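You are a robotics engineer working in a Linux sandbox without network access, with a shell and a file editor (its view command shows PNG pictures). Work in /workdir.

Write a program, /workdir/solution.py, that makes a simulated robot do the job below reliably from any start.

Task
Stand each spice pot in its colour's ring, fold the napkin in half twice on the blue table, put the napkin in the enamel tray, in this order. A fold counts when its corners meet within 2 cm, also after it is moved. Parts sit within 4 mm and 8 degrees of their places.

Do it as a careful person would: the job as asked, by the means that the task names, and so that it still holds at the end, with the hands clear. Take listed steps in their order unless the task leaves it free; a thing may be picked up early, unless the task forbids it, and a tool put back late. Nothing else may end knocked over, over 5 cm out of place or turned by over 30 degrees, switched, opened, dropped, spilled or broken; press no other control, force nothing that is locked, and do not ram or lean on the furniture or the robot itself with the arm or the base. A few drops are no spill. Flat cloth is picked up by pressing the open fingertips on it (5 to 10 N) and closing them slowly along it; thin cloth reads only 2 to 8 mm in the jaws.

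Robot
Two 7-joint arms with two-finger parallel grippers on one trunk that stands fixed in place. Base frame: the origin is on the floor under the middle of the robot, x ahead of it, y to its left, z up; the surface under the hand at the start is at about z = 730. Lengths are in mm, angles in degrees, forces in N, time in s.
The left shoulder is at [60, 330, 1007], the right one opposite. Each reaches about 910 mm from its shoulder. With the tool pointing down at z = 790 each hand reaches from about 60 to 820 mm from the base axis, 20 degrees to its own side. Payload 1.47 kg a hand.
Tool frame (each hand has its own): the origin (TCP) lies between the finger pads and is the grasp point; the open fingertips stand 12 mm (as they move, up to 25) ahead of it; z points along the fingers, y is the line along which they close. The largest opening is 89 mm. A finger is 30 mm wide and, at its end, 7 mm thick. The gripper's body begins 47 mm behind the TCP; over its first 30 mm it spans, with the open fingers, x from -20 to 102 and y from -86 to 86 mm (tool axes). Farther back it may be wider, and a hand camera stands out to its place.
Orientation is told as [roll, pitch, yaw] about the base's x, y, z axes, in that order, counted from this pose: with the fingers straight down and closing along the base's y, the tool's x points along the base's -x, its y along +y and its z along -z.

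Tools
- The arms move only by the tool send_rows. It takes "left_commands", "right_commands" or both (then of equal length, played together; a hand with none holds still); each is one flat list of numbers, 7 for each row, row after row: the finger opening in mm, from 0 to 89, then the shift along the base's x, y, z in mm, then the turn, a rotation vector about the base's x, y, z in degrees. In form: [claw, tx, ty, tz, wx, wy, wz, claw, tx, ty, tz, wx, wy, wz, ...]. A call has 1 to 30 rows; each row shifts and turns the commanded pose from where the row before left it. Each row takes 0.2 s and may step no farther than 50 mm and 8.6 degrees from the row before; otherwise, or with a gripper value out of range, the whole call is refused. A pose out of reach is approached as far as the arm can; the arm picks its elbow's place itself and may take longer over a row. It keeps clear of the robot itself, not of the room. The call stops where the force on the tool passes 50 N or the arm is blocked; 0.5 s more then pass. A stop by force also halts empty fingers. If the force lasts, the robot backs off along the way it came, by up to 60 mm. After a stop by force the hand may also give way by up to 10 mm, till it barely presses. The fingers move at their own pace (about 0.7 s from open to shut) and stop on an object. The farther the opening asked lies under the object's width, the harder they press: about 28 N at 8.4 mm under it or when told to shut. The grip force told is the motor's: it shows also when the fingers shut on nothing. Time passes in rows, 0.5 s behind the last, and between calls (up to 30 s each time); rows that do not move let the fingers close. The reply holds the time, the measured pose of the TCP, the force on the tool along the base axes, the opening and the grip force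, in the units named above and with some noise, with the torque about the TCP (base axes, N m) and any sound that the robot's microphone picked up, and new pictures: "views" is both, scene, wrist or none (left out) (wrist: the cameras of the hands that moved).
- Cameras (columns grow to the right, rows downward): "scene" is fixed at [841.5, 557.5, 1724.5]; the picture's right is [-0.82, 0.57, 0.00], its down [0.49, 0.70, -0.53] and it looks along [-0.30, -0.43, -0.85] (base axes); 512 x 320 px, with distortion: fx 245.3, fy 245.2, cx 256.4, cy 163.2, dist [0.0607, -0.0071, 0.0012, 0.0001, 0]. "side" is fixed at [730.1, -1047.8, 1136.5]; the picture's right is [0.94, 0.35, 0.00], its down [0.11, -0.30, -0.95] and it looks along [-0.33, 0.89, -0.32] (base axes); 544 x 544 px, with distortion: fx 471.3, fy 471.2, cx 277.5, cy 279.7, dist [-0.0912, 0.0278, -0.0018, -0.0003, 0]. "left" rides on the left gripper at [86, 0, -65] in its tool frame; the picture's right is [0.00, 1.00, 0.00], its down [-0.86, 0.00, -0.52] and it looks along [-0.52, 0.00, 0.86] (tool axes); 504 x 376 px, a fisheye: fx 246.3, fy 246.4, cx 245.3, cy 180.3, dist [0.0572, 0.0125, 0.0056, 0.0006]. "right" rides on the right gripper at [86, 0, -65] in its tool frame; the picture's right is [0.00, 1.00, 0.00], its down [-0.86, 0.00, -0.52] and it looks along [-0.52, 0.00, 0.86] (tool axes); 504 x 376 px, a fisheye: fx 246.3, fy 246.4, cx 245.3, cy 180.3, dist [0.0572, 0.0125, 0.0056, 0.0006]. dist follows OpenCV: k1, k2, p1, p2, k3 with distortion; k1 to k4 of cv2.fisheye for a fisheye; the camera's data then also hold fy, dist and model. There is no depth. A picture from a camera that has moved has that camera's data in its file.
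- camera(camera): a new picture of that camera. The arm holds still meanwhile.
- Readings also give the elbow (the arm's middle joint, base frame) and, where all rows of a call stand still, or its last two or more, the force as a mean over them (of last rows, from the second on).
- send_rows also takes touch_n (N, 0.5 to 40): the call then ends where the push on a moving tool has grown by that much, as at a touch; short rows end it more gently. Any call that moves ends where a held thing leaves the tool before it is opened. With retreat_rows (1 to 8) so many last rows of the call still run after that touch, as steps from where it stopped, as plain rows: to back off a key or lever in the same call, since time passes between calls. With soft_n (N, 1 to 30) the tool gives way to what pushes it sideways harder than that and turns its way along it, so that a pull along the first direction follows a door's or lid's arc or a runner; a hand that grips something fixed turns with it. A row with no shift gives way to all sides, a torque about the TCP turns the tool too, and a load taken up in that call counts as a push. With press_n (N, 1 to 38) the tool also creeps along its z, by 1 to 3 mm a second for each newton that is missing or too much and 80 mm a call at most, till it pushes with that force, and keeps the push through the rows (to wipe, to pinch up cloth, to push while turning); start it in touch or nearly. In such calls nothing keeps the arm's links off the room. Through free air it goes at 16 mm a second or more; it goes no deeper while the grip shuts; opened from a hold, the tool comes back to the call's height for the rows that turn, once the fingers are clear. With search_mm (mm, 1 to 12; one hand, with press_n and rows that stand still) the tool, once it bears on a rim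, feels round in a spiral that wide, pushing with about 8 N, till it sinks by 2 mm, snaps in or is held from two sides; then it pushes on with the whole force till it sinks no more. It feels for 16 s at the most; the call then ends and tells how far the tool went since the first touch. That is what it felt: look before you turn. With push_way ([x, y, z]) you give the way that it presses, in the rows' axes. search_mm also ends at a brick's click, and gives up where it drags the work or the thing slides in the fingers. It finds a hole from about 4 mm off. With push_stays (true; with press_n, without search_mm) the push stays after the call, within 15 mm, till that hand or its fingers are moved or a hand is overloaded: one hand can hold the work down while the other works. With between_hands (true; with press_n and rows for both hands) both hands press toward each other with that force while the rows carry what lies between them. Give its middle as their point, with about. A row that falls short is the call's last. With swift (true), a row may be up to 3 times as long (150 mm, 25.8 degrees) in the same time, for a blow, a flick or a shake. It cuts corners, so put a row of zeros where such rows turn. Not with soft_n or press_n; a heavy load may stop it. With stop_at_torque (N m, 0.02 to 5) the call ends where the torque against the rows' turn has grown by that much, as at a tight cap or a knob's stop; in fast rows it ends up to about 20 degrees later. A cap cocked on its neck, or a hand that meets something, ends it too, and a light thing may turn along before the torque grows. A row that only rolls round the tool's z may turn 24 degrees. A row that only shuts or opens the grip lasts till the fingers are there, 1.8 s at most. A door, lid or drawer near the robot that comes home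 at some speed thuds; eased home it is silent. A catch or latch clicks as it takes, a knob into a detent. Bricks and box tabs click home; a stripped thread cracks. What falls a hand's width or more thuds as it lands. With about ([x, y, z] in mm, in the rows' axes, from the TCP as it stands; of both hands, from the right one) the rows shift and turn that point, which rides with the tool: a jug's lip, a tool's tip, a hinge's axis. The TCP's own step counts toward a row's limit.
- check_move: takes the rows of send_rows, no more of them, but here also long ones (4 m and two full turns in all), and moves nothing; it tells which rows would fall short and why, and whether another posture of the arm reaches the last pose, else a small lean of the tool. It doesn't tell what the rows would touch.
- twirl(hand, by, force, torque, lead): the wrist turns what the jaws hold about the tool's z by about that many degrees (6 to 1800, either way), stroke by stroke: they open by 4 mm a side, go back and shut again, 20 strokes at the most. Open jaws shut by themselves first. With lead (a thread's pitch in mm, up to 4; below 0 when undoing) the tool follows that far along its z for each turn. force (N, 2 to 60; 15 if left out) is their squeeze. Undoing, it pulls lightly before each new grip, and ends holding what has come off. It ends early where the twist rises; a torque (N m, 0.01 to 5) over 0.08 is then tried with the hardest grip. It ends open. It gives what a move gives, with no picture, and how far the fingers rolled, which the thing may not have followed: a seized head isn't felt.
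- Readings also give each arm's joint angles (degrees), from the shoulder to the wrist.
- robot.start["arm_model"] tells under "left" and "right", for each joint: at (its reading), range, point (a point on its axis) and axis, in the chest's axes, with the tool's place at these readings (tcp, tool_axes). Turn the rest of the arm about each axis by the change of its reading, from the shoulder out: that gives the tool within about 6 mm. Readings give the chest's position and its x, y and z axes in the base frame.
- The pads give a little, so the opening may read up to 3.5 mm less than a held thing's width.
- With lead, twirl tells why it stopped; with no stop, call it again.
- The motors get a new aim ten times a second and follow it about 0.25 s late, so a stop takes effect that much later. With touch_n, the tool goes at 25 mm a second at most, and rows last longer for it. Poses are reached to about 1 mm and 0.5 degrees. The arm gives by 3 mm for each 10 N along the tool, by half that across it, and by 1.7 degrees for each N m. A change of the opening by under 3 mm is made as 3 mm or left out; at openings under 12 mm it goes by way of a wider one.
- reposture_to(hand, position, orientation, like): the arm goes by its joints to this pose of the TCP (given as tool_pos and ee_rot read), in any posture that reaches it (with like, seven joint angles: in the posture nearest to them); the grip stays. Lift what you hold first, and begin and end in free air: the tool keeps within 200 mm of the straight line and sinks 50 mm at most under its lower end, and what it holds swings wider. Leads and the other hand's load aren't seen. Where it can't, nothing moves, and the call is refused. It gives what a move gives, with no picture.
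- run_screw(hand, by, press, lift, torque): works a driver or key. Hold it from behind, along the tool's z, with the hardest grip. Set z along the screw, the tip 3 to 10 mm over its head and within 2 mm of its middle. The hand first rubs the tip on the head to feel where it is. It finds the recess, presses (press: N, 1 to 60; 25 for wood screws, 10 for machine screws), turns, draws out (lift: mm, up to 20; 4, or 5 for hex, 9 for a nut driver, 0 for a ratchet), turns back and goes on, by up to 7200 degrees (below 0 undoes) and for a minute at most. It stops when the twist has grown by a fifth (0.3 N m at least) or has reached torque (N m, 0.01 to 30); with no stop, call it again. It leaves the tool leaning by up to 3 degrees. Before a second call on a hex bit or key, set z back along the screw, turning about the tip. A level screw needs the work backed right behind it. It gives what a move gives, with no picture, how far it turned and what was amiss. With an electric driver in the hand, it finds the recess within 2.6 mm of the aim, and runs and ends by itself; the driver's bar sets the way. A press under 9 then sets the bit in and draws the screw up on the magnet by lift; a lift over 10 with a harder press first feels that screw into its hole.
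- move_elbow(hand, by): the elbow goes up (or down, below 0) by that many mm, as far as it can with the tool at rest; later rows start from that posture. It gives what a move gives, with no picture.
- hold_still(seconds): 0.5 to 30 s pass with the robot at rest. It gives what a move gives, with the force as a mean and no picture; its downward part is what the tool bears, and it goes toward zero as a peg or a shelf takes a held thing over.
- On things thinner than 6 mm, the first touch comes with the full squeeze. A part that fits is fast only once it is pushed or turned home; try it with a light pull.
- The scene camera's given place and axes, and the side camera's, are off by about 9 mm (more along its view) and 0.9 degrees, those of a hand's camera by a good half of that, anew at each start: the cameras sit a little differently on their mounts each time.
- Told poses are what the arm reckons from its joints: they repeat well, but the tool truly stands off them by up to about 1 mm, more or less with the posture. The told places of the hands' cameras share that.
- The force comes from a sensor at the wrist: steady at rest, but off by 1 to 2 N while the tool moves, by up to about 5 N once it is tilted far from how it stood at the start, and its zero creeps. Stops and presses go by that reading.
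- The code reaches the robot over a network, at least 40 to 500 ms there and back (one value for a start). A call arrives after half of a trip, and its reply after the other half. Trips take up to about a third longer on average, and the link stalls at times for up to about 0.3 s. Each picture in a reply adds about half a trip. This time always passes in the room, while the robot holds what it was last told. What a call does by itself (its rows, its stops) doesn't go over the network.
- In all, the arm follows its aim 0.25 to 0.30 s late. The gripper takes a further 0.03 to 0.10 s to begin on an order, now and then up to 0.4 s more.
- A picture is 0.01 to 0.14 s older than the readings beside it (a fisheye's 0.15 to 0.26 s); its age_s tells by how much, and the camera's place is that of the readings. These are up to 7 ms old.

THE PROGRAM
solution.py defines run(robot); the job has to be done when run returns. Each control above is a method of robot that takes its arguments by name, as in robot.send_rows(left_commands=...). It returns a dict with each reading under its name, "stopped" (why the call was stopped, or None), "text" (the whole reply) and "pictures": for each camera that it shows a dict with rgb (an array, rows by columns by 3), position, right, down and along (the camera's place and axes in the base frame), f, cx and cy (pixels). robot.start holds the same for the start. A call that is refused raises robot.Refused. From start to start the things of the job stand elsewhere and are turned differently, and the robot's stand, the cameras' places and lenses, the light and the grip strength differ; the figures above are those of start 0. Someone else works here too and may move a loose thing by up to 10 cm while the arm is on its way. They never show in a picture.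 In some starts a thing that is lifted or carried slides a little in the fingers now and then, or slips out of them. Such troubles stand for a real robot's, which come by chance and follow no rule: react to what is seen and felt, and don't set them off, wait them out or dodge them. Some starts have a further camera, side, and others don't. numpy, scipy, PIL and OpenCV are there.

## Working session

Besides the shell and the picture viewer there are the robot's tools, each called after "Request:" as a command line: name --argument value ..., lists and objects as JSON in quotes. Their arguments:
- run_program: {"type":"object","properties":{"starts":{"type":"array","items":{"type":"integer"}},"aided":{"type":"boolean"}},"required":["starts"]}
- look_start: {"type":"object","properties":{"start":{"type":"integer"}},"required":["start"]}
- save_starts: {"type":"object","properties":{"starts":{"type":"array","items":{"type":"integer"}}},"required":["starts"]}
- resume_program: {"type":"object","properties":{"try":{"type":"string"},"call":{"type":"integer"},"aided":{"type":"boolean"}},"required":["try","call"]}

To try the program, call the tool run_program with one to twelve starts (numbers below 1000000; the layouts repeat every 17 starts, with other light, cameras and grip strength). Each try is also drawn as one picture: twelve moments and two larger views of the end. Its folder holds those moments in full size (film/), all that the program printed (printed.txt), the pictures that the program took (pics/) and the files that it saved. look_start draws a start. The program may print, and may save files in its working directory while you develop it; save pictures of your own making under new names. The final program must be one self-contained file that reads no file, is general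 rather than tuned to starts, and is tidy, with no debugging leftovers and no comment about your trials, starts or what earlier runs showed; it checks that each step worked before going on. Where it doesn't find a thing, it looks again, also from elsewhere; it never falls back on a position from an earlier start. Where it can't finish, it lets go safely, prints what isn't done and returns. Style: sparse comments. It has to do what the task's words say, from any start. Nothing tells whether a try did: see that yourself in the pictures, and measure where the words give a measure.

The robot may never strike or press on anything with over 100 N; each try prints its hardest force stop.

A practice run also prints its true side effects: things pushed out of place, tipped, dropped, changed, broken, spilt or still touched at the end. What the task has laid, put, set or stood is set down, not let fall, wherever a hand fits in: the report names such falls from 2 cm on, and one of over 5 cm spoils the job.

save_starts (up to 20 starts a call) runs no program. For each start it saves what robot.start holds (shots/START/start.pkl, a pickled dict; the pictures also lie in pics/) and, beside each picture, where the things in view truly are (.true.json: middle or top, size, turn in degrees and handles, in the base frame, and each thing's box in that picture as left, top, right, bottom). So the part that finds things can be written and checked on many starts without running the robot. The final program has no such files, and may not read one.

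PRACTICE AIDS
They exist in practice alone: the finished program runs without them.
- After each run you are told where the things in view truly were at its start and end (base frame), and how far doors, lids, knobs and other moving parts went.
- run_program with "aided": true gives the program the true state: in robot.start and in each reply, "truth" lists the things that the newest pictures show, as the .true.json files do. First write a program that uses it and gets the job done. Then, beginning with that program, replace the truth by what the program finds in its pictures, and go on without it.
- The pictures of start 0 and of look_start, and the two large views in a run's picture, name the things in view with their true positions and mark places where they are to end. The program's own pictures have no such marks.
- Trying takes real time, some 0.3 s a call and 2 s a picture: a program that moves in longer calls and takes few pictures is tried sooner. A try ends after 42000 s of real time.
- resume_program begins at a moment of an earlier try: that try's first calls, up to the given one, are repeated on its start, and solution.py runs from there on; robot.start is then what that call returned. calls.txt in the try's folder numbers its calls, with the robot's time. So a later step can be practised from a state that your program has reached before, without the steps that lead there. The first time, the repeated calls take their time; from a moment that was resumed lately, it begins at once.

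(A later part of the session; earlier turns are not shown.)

```bash
cd /workdir && ls -la *.py *.sh *.bak 2>/dev/null | head -80 && wc -l m[0-9]_*.py && cat m1_motion.py
```

```text
-rw-r--r-- 1 agent agent  1190 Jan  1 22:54 cam.py
-rwxr-xr-x 1 agent agent   281 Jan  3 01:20 cl.sh
-rw-r--r-- 1 agent agent  1834 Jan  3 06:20 cloth_driver.py
-rw-r--r-- 1 agent agent   480 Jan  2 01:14 crop.py
-rw-r--r-- 1 agent agent  6266 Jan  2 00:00 dev.py
-rw-r--r-- 1 agent agent  1517 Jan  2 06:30 ds.py
-rw-r--r-- 1 agent agent   743 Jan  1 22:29 dump.py
-rw-r--r-- 1 agent agent   933 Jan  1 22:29 dump2.py
-rw-r--r-- 1 agent agent 12144 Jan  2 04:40 dv.py
-rw-r--r-- 1 agent agent 19667 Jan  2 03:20 dv_old.py
-rw-r--r-- 1 agent agent  3560 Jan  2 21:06 exp1.py
-rw-r--r-- 1 agent agent  2966 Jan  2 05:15 full_aided.py
-rw-r--r-- 1 agent agent  1091 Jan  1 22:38 kin.py
-rwxr-xr-x 1 agent agent    32 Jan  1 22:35 last.sh
-rw-r--r-- 1 agent agent  2277 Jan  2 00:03 lat.py
-rw-r--r-- 1 agent agent  9013 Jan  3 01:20 m1_motion.py
-rw-r--r-- 1 agent agent  6793 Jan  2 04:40 m1_old.bak
-rw-r--r-- 1 agent agent  7784 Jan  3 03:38 m2_sight.py
-rw-r--r-- 1 agent agent  9841 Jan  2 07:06 m3_pots.py
-rw-r--r-- 1 agent agent 16728 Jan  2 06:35 m4_spices.py
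-rw-r--r-- 1 agent agent  8455 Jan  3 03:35 m5_linen.py
-rw-r--r-- 1 agent agent 11567 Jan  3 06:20 m6_cloth.py
-rw-r--r-- 1 agent agent 11786 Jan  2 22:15 m6_old.bak
-rw-r--r-- 1 agent agent 12029 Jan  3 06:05 m6_v2.bak
-rw-r--r-- 1 agent agent 14191 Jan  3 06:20 m7_job.py
-rw-r--r-- 1 agent agent 15602 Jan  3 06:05 m7_v2.bak
-rw-r--r-- 1 agent agent  1609 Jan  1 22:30 map.py
-rw-r--r-- 1 agent agent  1060 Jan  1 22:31 mont.py
-rwxr-xr-x 1 agent agent    88 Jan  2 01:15 o.sh
-rwxr-xr-x 1 agent agent   170 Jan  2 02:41 oo.sh
-rw-r--r-- 1 agent agent   424 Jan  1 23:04 orth.py
-rwxr-xr-x 1 agent agent   517 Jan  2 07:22 pl.sh
-rw-r--r-- 1 agent agent   778 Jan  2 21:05 pots_driver.py
-rwxr-xr-x 1 agent agent   144 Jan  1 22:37 show.sh
-rw-r--r-- 1 agent agent  1834 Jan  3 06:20 solution.py
-rw-r--r-- 1 agent agent  3196 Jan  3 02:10 spy.py
-rw-r--r-- 1 agent agent   767 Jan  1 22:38 t1.py
-rw-r--r-- 1 agent agent   744 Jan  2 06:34 t10.py
-rw-r--r-- 1 agent agent   746 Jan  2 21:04 t11.py
-rw-r--r-- 1 agent agent   625 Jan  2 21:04 t12.py
-rw-r--r-- 1 agent agent   684 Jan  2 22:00 t13.py
-rw-r--r-- 1 agent agent   714 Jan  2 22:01 t14.py
-rw-r--r-- 1 agent agent  1398 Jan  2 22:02 t15.py
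-rw-r--r-- 1 agent agent  1316 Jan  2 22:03 t16.py
-rw-r--r-- 1 agent agent  1088 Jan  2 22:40 t17.py
-rw-r--r-- 1 agent agent   705 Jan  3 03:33 t18.py
-rw-r--r-- 1 agent agent   605 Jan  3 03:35 t19.py
-rw-r--r-- 1 agent agent  1821 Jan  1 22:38 t2.py
-rw-r--r-- 1 agent agent   674 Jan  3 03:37 t20.py
-rw-r--r-- 1 agent agent  1258 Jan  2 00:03 t3.py
-rw-r--r-- 1 agent agent   574 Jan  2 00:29 t4.py
-rw-r--r-- 1 agent agent   352 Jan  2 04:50 t5.py
-rw-r--r-- 1 agent agent   314 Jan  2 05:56 t6.py
-rw-r--r-- 1 agent agent  1000 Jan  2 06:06 t7.py
-rw-r--r-- 1 agent agent  1345 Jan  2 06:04 t8.py
-rw-r--r-- 1 agent agent   954 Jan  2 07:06 t9.py
-rw-r--r-- 1 agent agent   234 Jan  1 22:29 truth.py
-rwxr-xr-x 1 agent agent   198 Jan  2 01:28 v.sh
-rw-r--r-- 1 agent agent  1018 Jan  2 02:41 vv.py
-rw-r--r-- 1 agent agent   563 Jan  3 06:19 vw.py
-rwxr-xr-x 1 agent agent   104 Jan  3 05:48 w.sh
-rw-r--r-- 1 agent agent   550 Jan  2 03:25 wr.py
-rw-r--r-- 1 agent agent   342 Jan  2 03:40 wx.py
-rw-r--r-- 1 agent agent  6054 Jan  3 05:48 xp.py
-rw-r--r-- 1 agent agent   313 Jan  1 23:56 zoom.py
  226 m1_motion.py
  143 m2_sight.py
  176 m3_pots.py
  315 m4_spices.py
  151 m5_linen.py
  195 m6_cloth.py
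  248 m7_job.py
 1454 total
from itertools import permutations

import numpy as np
import cv2
from scipy import ndimage as ndi
from scipy.optimize import least_squares, linear_sum_assignment
from scipy.spatial.transform import Rotation

HANDS = ("left", "right")
SIDE = {"left": 1, "right": -1}
DOWN = np.diag([-1.0, 1.0, -1.0])
UP = np.array([0.0, 0.0, 1.0])
STILL = [0] * 6
OPEN = 88
TABLE = 730
HIGH = TABLE + 160


class Trouble(Exception):
    pass


def norm(v):
    return float(np.linalg.norm(v))


def unit(v):
    return np.asarray(v, float) / (norm(v) + 1e-9)


def heading(v):
    return float(np.degrees(np.arctan2(v[1], v[0])))


def way(angle):
    return np.array([np.cos(np.radians(angle)), np.sin(np.radians(angle))])


def across(v):
    return np.array([-v[1], v[0]])


def wrap(angle, period=360):
    return (angle + period / 2) % period - period / 2


def at(xy, z):
    return np.array([xy[0], xy[1], z], float)


def turn(vector):
    return Rotation.from_rotvec(vector, degrees=True).as_matrix()


def facing(angle, lean=0.0, toward=None):
    """Tool pointing down, its camera on the side `angle`, its fingertips leaning out `toward`."""
    toward = angle if toward is None else toward
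    return turn(-lean * at(across(way(toward)), 0)) @ turn((angle + 180) * UP) @ DOWN


def reach_of_tips(opening):
    return float(np.interp(opening, [0, 20, 40, 60, 75, 89], [25, 26, 24.8, 21.7, 17.6, 12.5]))


def tips(xy, z, angle, opening=0, lean=0.0, toward=None):
    """Place, axes and opening of a hand whose fingertips stand at xy, z."""
    R = facing(angle, lean, toward)
    return at(xy, z) - R[:, 2] * reach_of_tips(opening), R, opening


def row(pose, goal):
    """The row that leads from one (place, axes, opening) to another."""
    return [goal[2], *(goal[0] - pose[0]), *Rotation.from_matrix(goal[1] @ pose[1].T).as_rotvec(degrees=True)]


def need(done, what):
    if not done:
        raise Trouble(what)


class Arm:
    def __init__(self, model, start):
        axes, chest = np.array(start["chest axes"], float), np.array(start["chest position"], float)
        self.zero, self.range = np.array(model["at"], float), np.array(model["range"], float)
        self.points = np.array(model["point"]) @ axes + chest
        self.axes = np.array([unit(a) for a in np.array(model["axis"]) @ axes])
        self.tcp = np.array(model["tcp"]) @ axes + chest
        self.tool = (np.array(model["tool_axes"]) @ axes).T
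        self.shoulder = self.points[1]

    def forward(self, q):
        R, t, points, axes = np.eye(3), np.zeros(3), [], []
        for point, axis, angle in zip(self.points, self.axes, q - self.zero):
            points.append(R @ point + t)
            axes.append(R @ axis)
            Q = cv2.Rodrigues(axes[-1] * np.radians(angle))[0]
            R, t = Q @ R, Q @ (t - points[-1]) + points[-1]
        return R @ self.tcp + t, R @ self.tool, np.array(points), np.array(axes)

    def posture(self, p, R, wrist=25, elbow=0):
        """Joint angles for this pose, or None: the last joint near `wrist`, the elbow `elbow` mm out to the left."""
        out = p - self.shoulder
        side = at(across(unit(out[:2])), 0)
        q = np.array([heading(out) * np.sign(self.axes[0, 2]), 10, 0, 100, 0, 70, 0.0])
        if elbow:
            q[:3] += [-60, 25, 60]
        _, now, _, axes = self.forward(q)
        q[6] = Rotation.from_matrix(R @ now.T).as_rotvec(degrees=True) @ axes[6]
        for _ in range(40):
            x, now, points, axes = self.forward(q)
            if elbow:
                off, slope = elbow - (points[3] - self.shoulder) @ side, np.cross(axes[:3], points[3] - points[:3]) @ side
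            else:
                off, slope = -200 * np.radians(q[2]), [0, 0, 200]
            error = np.r_[p - x, 200 * Rotation.from_matrix(R @ now.T).as_rotvec(), off]
            if norm(error) < 1:
                q[6] = wrap(q[6] - wrist) + wrist
                return q
            J = np.vstack([np.cross(axes, x - points).T, 200 * axes.T, np.r_[slope, 0, 0, 0, 0]])
            dq = np.degrees(J.T @ np.linalg.solve(J @ J.T + 200 * np.eye(7), error))
            q += dq * min(1, 20 / np.abs(dq).max())
            q[:6] = np.clip(q[:6], self.range[:6, 0] + 3, self.range[:6, 1] - 3)
            q[3] = max(q[3], 28)
        return None

    def reaches(self, p, R):
        q = self.posture(p, R, wrist=0)
        return q is not None and abs(q[6]) < 165


class Rig:
    def __init__(self, robot):
        self.robot, self.state = robot, robot.start
        self.arm = {h: Arm(robot.start["arm_model"][h], robot.start) for h in HANDS}
        self.claw = {h: OPEN if self.gap(h) > 80 else self.gap(h) * (self.gap(h) > 15) for h in HANDS}

    def place(self, hand):
        return np.array(self.state[hand + "_tool_pos"], float)

    def axes(self, hand):
        return Rotation.from_euler("xyz", self.state[hand + "_ee_rot"], degrees=True).as_matrix() @ DOWN

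    def gap(self, hand):
        return self.state[hand + "_finger_gap"]

    def force(self, hand):
        return np.array(self.state[hand + "_contact_force"], float)

    def joints(self, hand):
        return np.array(self.state[hand + "_joint angles"], float)

    def rows(self, rows, **options):
        """Plays rows; tells whether they all ran."""
        for hand, table in rows.items():
            table = np.array(table, float).reshape(-1, 7)
            self.claw[hand] = table[-1, 0]
            options[hand + "_commands"] = table.ravel().tolist()
        self.state = self.robot.send_rows(**options)
        return not self.state["stopped"] and "out of reach" not in self.state["text"]

    def move(self, paths, step=45, **options):
        """Each hand runs through its list of (place, axes, opening); what is left out stays."""
        now = {h: (self.place(h), self.axes(h), self.claw[h]) for h in paths}
        rows = {h: [] for h in paths}
        for goals in zip(*paths.values()):
            legs = {}
            for hand, goal in zip(paths, goals):
                goal = [a if b is None else b for a, b in zip(now[hand], [*goal, None, None])]
                spin = Rotation.from_matrix(goal[1] @ now[hand][1].T).as_rotvec(degrees=True)
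                legs[hand] = np.r_[np.asarray(goal[0], float) - now[hand][0], spin]
                now[hand] = goal
            n = int(np.ceil(max(max(norm(d[:3]) / step, norm(d[3:]) / 8, 1) for d in legs.values())))
            for hand, leg in legs.items():
                rows[hand] += [[now[hand][2], *(leg / n)]] * n
        count = len(next(iter(rows.values())))
        return all(self.rows({h: r[k:k + 30] for h, r in rows.items()}, **options) for k in range(0, count, 30))

    def go(self, hand, place=None, axes=None, opening=None, **options):
        return self.move({hand: [(place, axes, opening)]}, **options)

    def grip(self, hands, opening, **options):
        return self.rows({h: [[opening, 0, 0, 0, 0, 0, 0]] * 2 for h in hands}, **options)

    def swing(self, hand, place, axes, **manner):
        """Through free air to a pose, with the elbow up and the wrist unwound."""
        place = np.asarray(place, float)
        q = self.arm[hand].posture(place, axes, **manner)
        if q is None:
            return False
        q[6] = np.clip(q[6], -172, 172)
        rot = Rotation.from_matrix(axes @ DOWN).as_euler("xyz", degrees=True)
        try:
            self.state = self.robot.reposture_to(
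                hand=hand, position=place.tolist(), orientation=rot.tolist(), like=q.tolist())
        except self.robot.Refused:
            return False
        return not self.state["stopped"] and norm(self.place(hand) - place) < 8

    def fly(self, hand, place, axes):
        """Up, over and down to a pose."""
        self.rise([hand], HIGH)
        return self.swing(hand, at(place, max(place[2], HIGH)), axes) and (place[2] >= HIGH or self.go(hand, place))

    def flies(self, hand, place, axes):
        return all(self.arm[hand].reaches(at(place, z), axes) for z in {max(place[2], HIGH), place[2]})

    def bearing(self, hand, xy):
        return heading(xy[:2] - self.arm[hand].shoulder[:2])

    def reaching(self, hand, xy, z, angle, opening=0):
        """Like tips, but leaning where the upright tool would be too far from the shoulder or too near."""
        out = xy - self.arm[hand].shoulder[:2]
        upright = np.clip(norm(out), 190, np.interp(z, [735, 875, 1035, 1100], [705, 690, 640, 605]))
        return tips(xy, z, angle, opening, np.clip((norm(out) - upright) / 3.3, -20, 40), heading(out))

    def rise(self, hands, z=880):
        low = [h for h in hands if self.place(h)[2] < z - 5]
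        return not low or self.move({h: [(at(self.place(h), z),)] for h in low})

    def rest(self, hand):
        """Out of the other hand's way."""
        goal = np.array([330, SIDE[hand] * 400, 1000.0])
        if norm(self.place(hand) - goal) > 30:
            self.rise([hand])
            if not self.swing(hand, goal, facing(SIDE[hand] * 90)):
                self.go(hand, goal)
```

```bash
cd /workdir && cat m6_cloth.py
```

```text
ELBOW = 140
DEEP, MARGIN, FLAP = 44, 12, 52
OUT = np.array([1.0, 0.0])
ARC = ((-0.95, 0.16), (-0.75, 0.43), (-0.3, 0.72), (0.25, 0.72), (0.65, 0.45))
ASTRAY = "a hand could not get over the napkin"


class Cloth:
    """Two-handed work on the napkin. Pairs of points list the left hand's first."""

    def __init__(self, rig):
        self.rig = rig

    def holds(self):
        return all(0.5 < self.rig.gap(h) < 16 for h in HANDS)

    def span(self):
        return norm(self.fingertips("left") - self.fingertips("right"))

    def middle(self):
        return (self.fingertips("left") + self.fingertips("right")) / 2

    def fingertips(self, hand):
        return (self.rig.place(hand) + self.rig.axes(hand)[:, 2] * reach_of_tips(0))[:2]

    def hover(self, spots, angles, opening):
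        """Both hands come to stand over their spots."""
        rig, z = self.rig, TABLE + 110
        rig.rise(HANDS)
        if any(norm(self.fingertips(h) - s) > 90 or abs(wrap(heading(rig.axes(h)[:, 0]) - a)) > 45
               for h, s, a in zip(HANDS, spots, angles)):
            if abs(wrap(angles[0])) < 45:
                self.line_up(spots, angles, z + 30)
            else:
                if norm(rig.place("right")[:2] - spots[0]) < 260:
                    rig.rest("right")
                for hand, spot, angle in zip(HANDS, [spots[0], spots[1] - [0, 60]], angles):
                    need(rig.swing(hand, *rig.reaching(hand, spot, z + 30, angle)[:2]), ASTRAY)
        need(rig.move({h: [rig.reaching(h, s, z, a, opening)] for h, s, a in zip(HANDS, spots, angles)}), ASTRAY)

    def line_up(self, spots, angles, z):
        """One hand behind the other: the left elbow must stand outward to pass over the right wrist."""
        rig = self.rig
        rig.rest("right")
        need(rig.swing("left", *tips(spots[0], z, angles[0])[:2], elbow=ELBOW), ASTRAY)
        need(rig.swing("right", *tips([spots[1][0], min(spots[1][1] - 200, -100)], z, angles[1])[:2], wrist=-100), ASTRAY)

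    def close(self, pose, opening, floor, force):
        """Presses the open fingertips down and shuts them slowly; pose(k, width) is hand k's pose."""
        rig = self.rig
        above = {h: [(pose(k, opening)[0] + UP * (floor + d), pose(k, opening)[1], opening) for d in (40, 3)]
                 for k, h in enumerate(HANDS)}
        need(rig.move(above), "the fingers could not be set on the napkin")
        for push in sorted({min(force, 9), force}):
            rig.rows({h: [[opening, *STILL]] * 4 for h in HANDS}, press_n=push)
        widths = np.linspace(opening, 16, int(round((opening - 16) / 6)) + 1)
        rows = {h: [] for h in HANDS}
        for k, hand in enumerate(HANDS):
            rows[hand] += [row(pose(k, wide), pose(k, narrow)) for wide, narrow in zip(widths, widths[1:])]
            drift = (pose(k, 10)[0] - pose(k, 16)[0]) * [1, 1, 0]
            rows[hand] += [[0, *drift, 0, 0, 0]] * 2 + [[0, *STILL]] * 6
        rig.rows(rows, press_n=force)
        rig.rows({h: [[0, 0, 0, 1.8, 0, 0, 0]] * 4 + [[0, *STILL]] * 3 for h in HANDS})  # the fingers jam while they bear
        need(self.holds(), "a pinch caught no cloth")

    def pinch(self, spots, inward, opening=46, floor=TABLE + 1, lean=0, force=8):
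        """Both fingers of each hand stand on the cloth and close along `inward`."""
        angles = [heading(across(n) * np.sign(across(n) @ (s - np.mean(spots, 0)))) for s, n in zip(spots, inward)]
        self.hover(spots, angles, opening)
        self.close(lambda k, width: tips(spots[k], width / 2 * np.sin(np.radians(lean)), angles[k], width,
                                         lean, heading(inward[k])), opening, floor, force)

    def scoop(self, ends, inward, layers, deep, side=MARGIN):
        """One finger pins the cloth `deep` inside its edge, the other brings the edge in from outside."""
        along = unit(ends[0] - ends[1])
        pins = [end - SIDE[h] * side * along + deep * inward for h, end in zip(HANDS, ends)]
        angles, opening, step = [heading(along), heading(-along)], deep + 11, 0.45 + 0.6 * layers

        def pose(k, width):
            lean = np.degrees(np.arcsin(step / (max(width, 16) + 7)))
            return tips(pins[k] - inward * width / 2, step / 2, angles[k], width, lean, heading(inward))

        self.hover([p - inward * opening / 2 for p in pins], angles, opening)
        self.close(pose, opening, TABLE + 1, 9)

    def abreast(self, hand, span, middle, z, angle, opening=0):
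        """A hand's pose, `angle` being the heading from the right hand to the left."""
        return self.rig.reaching(hand, middle + SIDE[hand] * span / 2 * way(angle), z, angle + 90 - 90 * SIDE[hand], opening)

    def travel(self, path, span, step):
        return self.rig.move({h: [self.abreast(h, span, *stop) for stop in path] for h in HANDS}, step=step)

    def carry(self, path, span, step=25):
        moved = self.travel(path, span, step)
        need(self.holds(), "the napkin slipped from the fingers")
        need(moved, "the hands were stopped while carrying the napkin")

    def tauten(self):
        apart = at(unit(self.fingertips("left") - self.fingertips("right")), 0) * 3
        count = int(np.clip((NAPKIN - self.span()) / 6, 1, 30))
        self.rig.rows({h: [[0, *(SIDE[h] * apart), 0, 0, 0]] * count for h in HANDS}, touch_n=2)
        need(self.holds(), "the napkin slipped from the fingers")
        return self.span() - 3

    def lay(self, end, ahead, length):
        """Hangs the held edge out taut and draws the cloth down along `ahead`, until the hands are low over `end`."""
        start = end - ahead * (length + 15)
        self.carry([(start - 20 * ahead, TABLE + length + 26, 90)], self.span(), step=45)
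        span = self.tauten()
        stops = [(-25, length + 4), (30, length - 24), (length - 25, 40), (length + 22, 30)]
        self.carry([(start + s * ahead, TABLE + z, 90) for s, z in stops], span, step=35)
        return span

    def drop_edge(self, end, ahead, span):
        """Lets go of an edge that was laid down turned over."""
        rig = self.rig
        self.carry([(end + 15 * ahead, TABLE + 12, 90)], span)
        rig.grip(HANDS, 50)
        rig.move({h: [(rig.place(h) + at(20 * ahead, 60),)] for h in HANDS})

    def smooth_edge(self, end, forward, span):
        """Lets go of an edge by undoing its pinches on the table."""
        rig = self.rig
        self.carry([(end, TABLE + 2, 90)], span, step=10)
        rig.rows({h: [[0, *STILL]] * 3 for h in HANDS}, press_n=8)
        widths = [0, *range(12, 43, 6)]
        rig.rows({h: [[b, forward * (b - a) / 2, SIDE[h] * (b - a) / 6, reach_of_tips(b) - reach_of_tips(a), 0, 0, 0]
                      for a, b in zip(widths, widths[1:])] + [[widths[-1], *STILL]] for h in HANDS}, press_n=8)
        rig.rows({h: [[widths[-1], 0, 0, dz, 0, 0, 0] for dz in (10, 30, 30)] for h in HANDS})

    def double(self, ends, crease, ahead):
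        """Lifts the cloth by the ends of its middle line till its halves hang together, and lays it down so."""
        along, end = unit(ends[0] - ends[1]), crease - 36 * ahead
        self.pinch([ends[0] - 14 * along, ends[1] + 14 * along], [across(along)] * 2)
        self.carry([(self.middle(), TABLE + 175, heading(along))], self.span(), 35)
        self.drop_edge(end, ahead, self.lay(end, ahead, 149))

    def turn_edge(self, ends, goal):
        """Lifts the edge between `ends` and turns it over, till it hangs just short of `goal`; gives the hands' span."""
        start, finish, held = np.mean(ends, 0), np.mean(goal, 0), unit(ends[0] - ends[1])
        self.scoop(ends, across(held) * np.sign(across(held) @ (finish - start)), 2, DEEP)
        ahead, radius, span = unit(finish - start), norm(finish - start) / 2 - DEEP, self.span()
        first, twist = heading(held), wrap(heading(goal[0] - goal[1]) - heading(held))
        arc = [((start + finish) / 2 + ahead * radius * s, TABLE + 1 + radius * z, first + twist * (s + 1) / 2) for s, z in ARC]
        self.carry(arc + [(finish - ahead * (FLAP + 8), TABLE + 36, first + twist)], span)
        return span

    def land_edge(self, landing, angle, span, z):
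        self.carry([(landing, z + 20, angle), (landing, z + 10, angle), (landing, z, angle)], span, step=12)

    def sweep_edge(self, ahead, span, z):
        """Lets go of a turned edge, sweeps its flap over and strokes it out."""
        middle, angle = self.middle(), heading(self.fingertips("left") - self.fingertips("right"))
        sweep = [(6, 0, 12), (12, 0, 24), (20, 8, 24), (50, 8, 24), (55, 50, 24), (-26, 50, 24), (-26, -3, 24)]
        for stops in (sweep[:2], sweep[2:]):
            self.travel([(middle + ahead * s, z + dz, angle, width) for s, dz, width in stops], span, 20)
        self.stroke_out(ahead)

    def stroke_out(self, ahead):
        """One finger pins the cloth while the other strokes the edge out."""
        rig, widths = self.rig, np.arange(24, 79, 6)
        rig.rows({h: [[24, *STILL]] * 4 for h in HANDS}, press_n=8)
        rig.rows({h: [[b, *(ahead * (b - a) / 2), reach_of_tips(b) - reach_of_tips(a), 0, 0, 0]
                      for a, b in zip(widths, widths[1:])] + [[widths[-1], *STILL]] * 10 for h in HANDS}, press_n=8)
        rig.rows({h: [[widths[-1], 0, 0, dz, 0, 0, 0] for dz in (10, 30, 40)] for h in HANDS})

    def jog(self, corner, inward, short, floor, layers):
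        """One left finger pins the lower layers at their edge; the other slides the top layer, which lies `short`, up to it."""
        rig, k = self.rig, np.argmax(short)
        skew = np.clip(np.arctan2(short[1 - k], short[k]), -0.5, 0.5)
        closing, stroke = np.cos(skew) * inward[k] + np.sin(skew) * inward[1 - k], short[k] / np.cos(skew) + 3
        fence = corner + (2 - 15 * abs(np.sin(skew))) * inward[k] + (18 - min(skew, 0) * 25) * inward[1 - k]
        widths = 17 + 20 * abs(np.sin(skew)) + np.linspace(stroke, 0, int(stroke // 3.2) + 1)
        out, angle = rig.bearing("left", fence), heading(across(closing) * np.sign(across(closing) @ inward[1 - k]))
        angle += 180 * (abs(wrap(angle - out)) > 155)
        step = 0.6 * layers
        poses = [tips(fence + closing * w / 2, floor + step / 2, angle, w, np.degrees(np.arcsin(step / (w + 7))), heading(closing))
                 for w in widths]
        place, axes, opening = poses[0]
        need(rig.swing("left", place + 90 * UP, axes) and rig.move({"left": [(place + z * UP, axes, opening) for z in (40, 5)]}), ASTRAY)
        rig.rows({"left": [[opening, *STILL]] * 5}, press_n=8)
        rig.rows({"left": [row(a, b) for a, b in zip(poses, poses[1:])] + [[widths[-1], *STILL]] * 4}, press_n=8)
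        rig.rows({"left": [[widths[-1], 0, 0, dz, 0, 0, 0] for dz in (10, 30, 40, 40)]})

    def drag_in(self, ends, inward, tray, deep=40):
        """Takes the folded napkin by its last crease and draws it over the rim, its corners trailing."""
        rig = self.rig
        self.scoop(ends, inward, 3.5, deep, side=14)
        start, span, ahead, first = self.middle(), self.span(), tray.toward(-inward), heading(ends[0] - ends[1])
        last = first + wrap(heading(ahead) - heading(-inward))
        self.carry([(start - inward * 10, TABLE + 15, first), (start - inward * 45, RIM + 18, first)]
                   + [(tray.centre + ahead * s, RIM + z, last) for s, z in ((-60, 18), (0, 11), (45, -4), (64, -12))],
                   span, step=12)
        rig.rows({h: [[width, *(ahead * 5), 0, 0, 0, 0] for width in (10, 20, 30)] + [[30, 0, 0, 25, 0, 0, 0]] * 3
                  for h in HANDS})
```

```bash
cd /workdir && cat m7_job.py; cat cloth_driver.py; cat spy.py
```

```text
NEAR_LEFT, FAR_LEFT, FAR_RIGHT, NEAR_RIGHT = range(4)
SIGNS = np.array([[1, -1], [-1, -1], [-1, 1], [1, 1]])


class Linen:
    """Takes the napkin from the tray, spreads and folds it near the table's edge, and puts it back."""

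    def __init__(self, rig, eyes, stand):
        self.rig, self.eyes, self.cloth, self.stand = rig, eyes, Cloth(rig), stand[:2]
        self.tray = self.home = None

    def look(self, spot, distance=440):
        """A view of this spot; a near one is from straight above."""
        self.rig.rest("right")
        self.rig.rise(["left"])
        if self.rig.claw["left"] != OPEN:
            self.rig.grip(["left"], OPEN)
        slant, tilt = (26, 0) if distance > 380 else (15, 15)
        return self.eyes.look("left", at(spot, TABLE), distance, -self.rig.bearing("left", spot), slant, tilt)

    def survey(self):
        """Finds the table's edges and the tray, and chooses where to work."""
        eyes = self.eyes
        for view in filter(None, (self.look(spot, 400) for spot in [(380, 50), (380, 420), (580, 300)])):
            eyes.chart(view)
        labels, _ = ndi.label(ndi.binary_opening(eyes.bare, iterations=2))
        top = eyes.places[labels == 1 + np.bincount(labels.ravel())[1:].argmax()]
        self.edge, self.left = np.sort(top[:, 0])[60] + 5, np.sort(top[:, 1])[-40] - 5
        clear = STAND + 35 + NAPKIN / 2
        if self.stand[1] + clear > 175:
            self.push_stand(40)
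        middle = max(self.stand[1] + clear, min(35, self.left - 485))
        self.centre = np.array([max(250, self.edge + 25) + NAPKIN / 2, middle])
        self.see_tray(Tray([580, 290], -90))
        print("   ## plan", self.edge, self.left, self.centre)

    def push_stand(self, by):
        """Makes room: eases the spice stand to the right with two fingertips."""
        rig, start = self.rig, self.stand + [0, STAND + 20]
        poses = [tips(start - [0, s], TABLE + z, 90, 50, 8, -90) for s, z in ((0, 130), (0, 30), (0, 4), (by + 9, 4), (by, 4), (by, 130))]
        if rig.swing("left", *poses[0][:2]) and rig.move({"left": poses[1:3]}, touch_n=4):
            rig.move({"left": poses[3:]}, step=8)
            self.stand = self.stand - [0, by]

    def see_tray(self, guess):
        for shift in ([0, 0], [-120, 0], [100, 100], [0, -180]):
            view = self.look(guess.centre + shift, 400)
            if found := view and find_tray(view, guess, 210):
                self.tray = found
                print("   ## tray", found.centre, found.angle)
                return view
        raise Trouble("the tray was not found")

    def take_tray(self):
        """The left hand takes the tray by a wall."""
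        rig = self.rig
        for _ in range(5):
            guess = self.tray
            rig.rise(["left"])
            need(rig.swing("left", *guess.handle(RIM + 150)[:2]), "the hand could not get over the tray")
            self.tray = find_tray(self.eyes.view("left"), guess, 110)
            if self.tray is None:
                self.see_tray(guess)
            elif norm(self.tray.centre - guess.centre) < 25:
                print("   ## tray", self.tray.centre, self.tray.angle)
                if rig.move({"left": [self.tray.handle(RIM + 46, 24)]}) and rig.move({"left": [self.tray.handle(RIM + 14)]}, touch_n=6):
                    rig.grip(["left"], 0)
                    if 1.5 < rig.gap("left") < 9:
                        return
                rig.grip(["left"], 24)
                rig.rise(["left"])
                rig.grip(["left"], OPEN)
        raise Trouble("the fingers did not get round the tray's wall")

    def slide_tray(self, goal, within=12):
        """Slides the tray to `goal`, turning it well clear of the table's edges; gives a view of it there."""
        rig = self.rig
        for _ in range(4):
            self.take_tray()
            self.home, tray = self.home or self.tray, self.tray
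            end = goal or self.home
            path = [end]
            if abs(end.angle - tray.angle) > 25:
                x, y = (tray.centre + end.centre) / 2
                path.insert(0, Tray([max(x, self.edge + 180), min(y, self.left - 170)], (tray.angle + end.angle) / 2 - 10))
            rig.move({"left": [pose.handle(RIM + 14.5) for pose in path]}, step=20)
            axes = rig.axes("left")
            angle = tray.angle + wrap(heading(axes[:, 0]) - 90 - tray.angle)
            rig.grip(["left"], 24)
            view = self.see_tray(Tray(rig.place("left")[:2] + TRAY * way(angle), angle))
            if norm(self.tray.centre - end.centre) < within and abs(self.tray.angle - end.angle) < within / 2:
                return view
        raise Trouble("the tray did not follow the hand")

    def on_table(self, places):
        return ((places[..., 0] > self.edge + 6) & (places[..., 1] < self.left - 6) & (self.tray.inset(places) < -3)
                & (np.linalg.norm(places - self.stand, axis=-1) > STAND + 8))

    def see_napkin(self, spot=None, distance=440):
        """The napkin as it lies on the table, or None."""
        spot = self.centre if spot is None else spot
        for _ in range(3):
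            view = self.look(spot, distance)
            napkin = view and find_napkin(view, spot, 300, self.on_table)
            if not napkin or napkin.whole:
                break
            spot = napkin.middle
        if napkin:
            print("   ## napkin", round(napkin.area, 2), napkin.whole, napkin.corners().round().astype(int).tolist())
        return napkin

    def lift_out(self):
        """Brings the tray near, takes the napkin by its near corners and draws it out onto the table."""
        cloth = self.cloth
        view = self.slide_tray(Tray([self.edge + 140, min(max(385, self.centre[1] + 280), 430, self.left - 175)], -180))
        tray = self.tray
        napkin = find_napkin(view, tray.centre, 150, lambda places: tray.inset(places) > -5, TRAY_FLOOR + 2, 0.5)
        need(napkin, "the napkin was not found")
        axes = np.array([way(tray.angle), way(tray.angle - 90)])
        corners = [axes @ (napkin.extreme([1, SIDE[h]] @ axes) - tray.centre) for h in HANDS]
        print("   ## in tray", np.array(corners).round().tolist())
        spots = [tray.centre + [min(u - 10, 77), SIDE[h] * np.clip(SIDE[h] * v - 14, 66, 92)] @ axes for h, (u, v) in zip(HANDS, corners)]
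        cloth.pinch(spots, [-axes[0]] * 2, 42, TRAY_FLOOR + 1, lean=3, force=9)
        middle, span = cloth.middle(), cloth.span()
        cloth.carry([(middle, TABLE + 85, 90)], span, 45)
        cloth.carry([(middle + [20, -40], TABLE + 250, 90), (middle + [30, -140], TABLE + 330, 90)], span + 50, 45)
        end = np.array([self.centre[0] + 145, max(min(self.centre[1], tray.centre[1] - TRAY - 175), self.stand[1] + STAND + 192)])
        cloth.drop_edge(end, OUT, cloth.lay(end, OUT, 300))

    def best_edge(self, napkin, side):
        """The two corners to lift next, the left first: the napkin's own if they show, and rather those on this `side` along x."""
        choices = []
        for (score, left), (other, right) in permutations(napkin.points(), 2):
            skew, inward = abs(wrap(heading(left - right) - 90)), across(unit(right - left))
            inward *= np.sign(inward @ (napkin.middle - left))
            if skew < 60 and 150 < norm(left - right) < NAPKIN + 12:
                beyond = max(((left - napkin.outline) @ inward).max() - 25, 0)
                choices.append((score + other + 0.5 * (inward[0] * side < 0) - skew / 90 - beyond / 100, left, right, inward))
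        need(choices, "no edge of the napkin could be taken")
        return max(choices, key=lambda choice: choice[0])[1:]

    def lay_again(self, napkin, side):
        """Lifts the napkin by one edge and lays it out; gives the side on which that edge then lies."""
        cloth = self.cloth
        *corners, inward = self.best_edge(napkin, side)
        spots, closings = zip(*(napkin.hold(corner, inward) for corner in corners))
        print("   ## edge", np.array(corners).round().tolist(), np.array(spots).round().tolist(), [round(heading(c)) for c in closings])
        cloth.pinch(spots, closings)
        side, angle, middle, span = -np.sign(inward[0]), heading(spots[0] - spots[1]), cloth.middle(), cloth.span() - 10
        end = self.centre + [130 if side > 0 else -117, 0]
        cloth.carry([(middle, TABLE + 50, angle), ((middle + end - [side * 309, 0]) / 2, TABLE + 200, (angle + 90) / 2)], span, 45)
        cloth.smooth_edge(end, side, cloth.lay(end, side * OUT, 294))
        return side

    def spread(self):
        """Leaves the napkin flat and square to the table, and the tray out of its way."""
        side = -1
        for _ in range(9):
            napkin, clear = self.see_napkin(), self.centre[1] + NAPKIN / 2 + TRAY + 45
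            if not napkin:
                self.lift_out()
                side = -1
            elif self.tray.centre[1] < clear - 8:
                self.slide_tray(Tray([self.edge + 140, clear + 5], -180))
            elif napkin.flat() and np.abs(np.abs(napkin.corners() - self.centre) - NAPKIN / 2).max() < 45:
                return napkin
            else:
                side = -self.lay_again(napkin, side)
        raise Trouble("the napkin could not be spread out")

    def inward(self, corners, k):
        """The two square ways into the napkin from corner k: along x, then along y."""
        ahead = unit(corners[FAR_LEFT] + corners[FAR_RIGHT] - corners[NEAR_LEFT] - corners[NEAR_RIGHT])
        ahead = unit(ahead + across(unit(corners[NEAR_RIGHT] + corners[FAR_RIGHT] - corners[NEAR_LEFT] - corners[FAR_LEFT])))
        return np.array([ahead, across(ahead)]) * SIGNS[k][:, None]

    def see_stack(self, spot, inward, hems, expected, tray=None):
        """From close above: the corner of the lower layers, and how far short of it the top layer's lies."""
        spot = spot + 25 * inward.sum(0)
        view = self.look(spot, 220)
        if tray:
            napkin = view and find_napkin(view, spot, 110, lambda places: tray.inset(places) > 4, TRAY_FLOOR + 4, 0.5)
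        else:
            napkin = view and find_napkin(view, spot, 110, self.on_table, TABLE + 3)
        need(napkin, "the napkin's corner is not where it was")
        corner, top, clarity = napkin.stack(inward, hems, expected)
        print("   ## stack", corner, top, inward @ (top - corner), round(clarity, 2))
        return corner, inward @ (top - corner)

    def align(self, spot, inward, hems, layers, expected=(8, 3), tray=None):
        """Slides the top layer's corner onto those below; gives their place and how far short it stays."""
        for attempt in range(4):
            spot, short = self.see_stack(spot, inward, hems, expected, tray)
            if short.max() < 60 or attempt == 3:
                return spot, short
            self.cloth.jog(spot, inward, short, (TRAY_FLOOR if tray else TABLE) + 1, layers)
            expected = np.maximum(short, 0) / 2

    def see_lag(self, inward, hems):
        """While the left hand holds the turned edge low: the corner ahead of it, and how far short of that the edge's own would fall."""
        view, tip = self.eyes.view("left"), self.cloth.fingertips("left")
        below = find_napkin(view, tip - 45 * inward[1], 60, lambda p: self.on_table(p) & ((tip - p) @ inward[1] > 10), least=500)
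        above = find_napkin(view, tip + 35 * inward[1], 70, lambda p: abs((p - tip) @ inward[1] - 35) < 25, TABLE + 7, least=500)
        need(below and above, "the napkin does not lie as it should for its fold")
        corner = below.extreme(-inward.sum(0))
        stripes = [above.stripes(tip + [8, 30] @ inward, heading(d), 10)[2] for d in inward]
        short = wrap(((stripes - corner) * inward).sum(1) - hems, PITCH)
        print("   ## lag", corner, inward @ (tip - corner), short)
        return corner, short

    def fold_once(self, napkin):
        corners, even = napkin.corners(), NAPKIN % PITCH / 2
        hems = np.array([inward @ (top - corner) for k in range(4) for inward in [self.inward(corners, k)] for corner, top, _ in [napkin.stack(inward)]])
        self.hems = even + SIGNS * (SIGNS * (hems - even)).mean(0)
        print("   ## hems", hems.round(1).tolist(), self.hems[0])
        self.cloth.double([corners[:2].mean(0), corners[2:].mean(0)], self.centre - [140, 0], -OUT)
        napkin = self.see_napkin(self.centre - [55, 0], 360)
        corners = napkin.corners()
        for k in (FAR_LEFT, FAR_RIGHT):
            self.align(corners[k], self.inward(corners, k), self.hems[k], 2, (3, 6))
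        return napkin

    def fold_again(self, napkin):
        cloth, corners, low = self.cloth, napkin.corners(), TABLE + 9
        inward = self.inward(corners, FAR_RIGHT)
        ends, goal = (corners[k] + np.outer([0, 166], inward[0]) for k in (FAR_LEFT, FAR_RIGHT))
        span, angle = cloth.turn_edge(ends, goal), heading(-inward[0])
        cloth.land_edge(goal[0] + [MARGIN + span / 2, FLAP] @ inward, angle, span, low)
        corner, short = self.see_lag(inward, self.hems[NEAR_LEFT])
        cloth.sweep_edge(-inward[1], span, low)
        self.align(corner, inward, self.hems[NEAR_LEFT], 4, (3, 3))
        return self.see_napkin(corner + 85 * inward.sum(0), 300)

    def put_in(self, napkin):
        cloth, corners = self.cloth, napkin.corners()
        out = unit(corners[FAR_LEFT] - corners[NEAR_LEFT])
        self.slide_tray(Tray(corners[[FAR_LEFT, NEAR_LEFT]].mean(0) + across(out) * (TRAY + 28), heading(out) - 180), within=8)
        corners = self.see_napkin(napkin.middle, 300).corners()
        out = unit(corners[FAR_LEFT] - corners[NEAR_LEFT])
        cloth.drag_in(corners[[FAR_LEFT, NEAR_LEFT]] - 2 * across(out), -across(out), self.tray)
        view, tray = self.see_tray(self.tray), self.tray
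        corners = find_napkin(view, tray.centre, 150, lambda places: tray.inset(places) > 4, TRAY_FLOOR + 4, 0.5).corners()
        self.align(corners[FAR_RIGHT], self.inward(corners, FAR_RIGHT), self.hems[NEAR_LEFT], 4, (3, 18), tray)

    def fold_and_put_away(self):
        self.survey()
        self.put_in(self.fold_again(self.fold_once(self.spread())))
        self.slide_tray(None)
import sys,os,traceback; sys.path.insert(0,'/workdir')
from spy import *
def watch(S,L):
    see=L.see_napkin; st=L.see_tray
    def sn(*a,**k):
        r=see(*a,**k); C=S.nap()
        if r and r.area>0.6: print('   ## err',(r.corners()-C[[np.linalg.norm(C[:,:2]-q,axis=1).argmin() for q in r.corners()],:2]).round().astype(int).tolist())
        return r
    def s2(*a,**k):
        r=st(*a,**k); t=S.T['linen tray']; print('   ## trayerr',L.tray.centre-t['top'][:2],round(wrap(L.tray.angle-t['yaw']),1)); return r
    L.see_napkin=sn; L.see_tray=s2
    P=[(0,3),(1,3),(2,3)]; ss=L.see_stack; sl=L.see_lag
    def s3(spot,inward,*a,**k):
        r=ss(spot,inward,*a,**k); C=np.array(S.T['napkin']['own_corners'])
        print('   ## true',f'#{S.n}',{i:[*(inward@(c[:2]-r[0])).round().astype(int).tolist(),int(c[2]-730)] for i,c in enumerate(C) if norm(c[:2]-r[0])<120}); return r
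    def s4(inward,*a,**k):
        r=sl(inward,*a,**k); C=np.array(S.T['napkin']['own_corners'])
        print('   ## ltrue',f'#{S.n}',{i:[*(inward@(c[:2]-r[0])).round().astype(int).tolist(),int(c[2]-730)] for i,c in enumerate(C) if norm(c[:2]-r[0])<120}); return r
    L.see_stack=s3; L.see_lag=s4
    def after(name,pairs):
        f=getattr(L,name)
        def g(*a,**k):
            r=f(*a,**k)
            if name=='put_in': L.look(L.tray.centre,300)
            S.offs(pairs,name); return r
        setattr(L,name,g)
    after('fold_once',[(1,0),(2,3)]); after('fold_again',P); after('put_in',P)
def run(robot):
    S=Spy(robot); g=Rig(S); e=Eyes(g); sp=Spices(g,e)
    try:
        sp.calibrate()
        L=Linen(g,e,sp.stand); watch(S,L); t=S.T['blue table']['top']; print('   ## true edges',t[0]-430,t[1]+640)
        L.fold_and_put_away(); S.offs([(0,3),(1,3),(2,3)],'home')
    except Exception: print('   ## Error',traceback.format_exc())
import sys,time,glob,json,numpy as np
src=''.join(open(f).read()+'\n\n' for f in sorted(glob.glob('/workdir/m[0-9]_*.py')))
exec(compile(src,'lib','exec'))
np.set_printoptions(precision=1,suppress=True,linewidth=200)
class Spy:
    def __init__(s,robot,path='log.txt'):
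        s.r=robot; s.start=robot.start; s.Refused=robot.Refused; s.T={}; s.take(robot.start); sys.stdout=open(path,'w',buffering=1); s.n=0; s.t0=time.time(); s.k=0; s.watch=False; s.joints=False
    def take(s,r):
        for t in r.get('truth',[]): s.T[t['name']]=t
    def __getattr__(s,name):
        f=getattr(s.r,name)
        def call(**kw):
            t=time.time(); s.n+=1
            if s.watch and name=='send_rows': kw['views']='scene'
            try: r=f(**kw)
            except s.Refused as e: print(s.n,name,'REFUSED',str(e)[:200]); raise
            s.take(r)
            if r.get('pictures') and s.T and kw.get('views')!='scene':
                s.k+=1; import pickle; pickle.dump({'pics':r['pictures'],'truth':dict(s.T),'n':s.n},open(f'shot{s.k:03d}.pkl','wb'))
            if 'left_tool_pos' in r:
                hs=[h for h in('left','right') if h+'_commands' in kw or kw.get('hand')==h]
                o=' '.join(f'{k}={v}' for k,v in kw.items() if k in('press_n','touch_n','search_mm'))
                print(s.n,name[:4],o,f"{time.time()-t:.0f}s t{r['t']:.0f}",(r['stopped'] or '')[:60],*[f"|{h[0]} {np.round(r[h+'_tool_pos']).astype(int)} y{r[h+'_ee_rot'][2]:.0f} F{np.round(r[h+'_contact_force']).astype(int)} gap{r[h+'_finger_gap']} g{r[h+'_gripper_force']:.0f}"+(f" T{np.round(np.array(r[h+'_wrist_torque'])*1000).astype(int)}" if 'press_n' in kw else '')+(f" q{np.round(r[h+'_joint angles']).astype(int)} e{r[h+'_elbow'][1]:.0f}" if name!='send_rows' or s.joints else '') for h in hs])
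                for l in r['text'].split('\n'):
                    if not l.startswith(('stopped in','t:','left_','right_','chest','left joints','right joints')): print('     >',l[:200])
                if s.watch and name=='send_rows': print('      W',np.array(s.T['napkin']['own_corners']).astype(int).tolist())
            else: print(s.n,name,kw)
            return r
        return call
    def nap(s,tag=''):
        t=s.T['napkin']; C=np.array(t['own_corners']); D=np.linalg.norm(C[:,None]-C,axis=2)
        print('   NAP',tag,f'#{s.n}',C.astype(int).tolist(),t['lies_open'],t['top_z'],'d',[int(D[a,b]) for a,b in((0,1),(1,2),(2,3),(3,0),(0,2),(1,3))]); return C
    def offs(s,pairs,tag=''):
        C=np.array(s.T['napkin']['own_corners']); print('   ## offs',tag,f'#{s.n}',[(C[a]-C[b]).round().astype(int).tolist() for a,b in pairs],'max',round(np.linalg.norm(C[:,None]-C,axis=2).max()))
def variant(vs):
    k=int(open('/workdir/q.txt').read()); open('/workdir/q.txt','w').write(str(k+1)); v=vs[k%len(vs)]; print('   ## variant',v); return v
def shot(g,c,z=1060):
    g.rest('right'); g.rise(['left']); g.grip(['left'],88); a=0 if c[0]<480 else 130
    if not g.swing('left',at(np.array(c)+way(a)*150,z),facing(a)): print('   ## look failed')
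    return g.robot.camera(camera='left')['pictures']['left']
def ttray(S):
    t=S.T['linen tray']; return Tray(t['top'][:2],t['yaw']-360*(t['yaw']>90))
```

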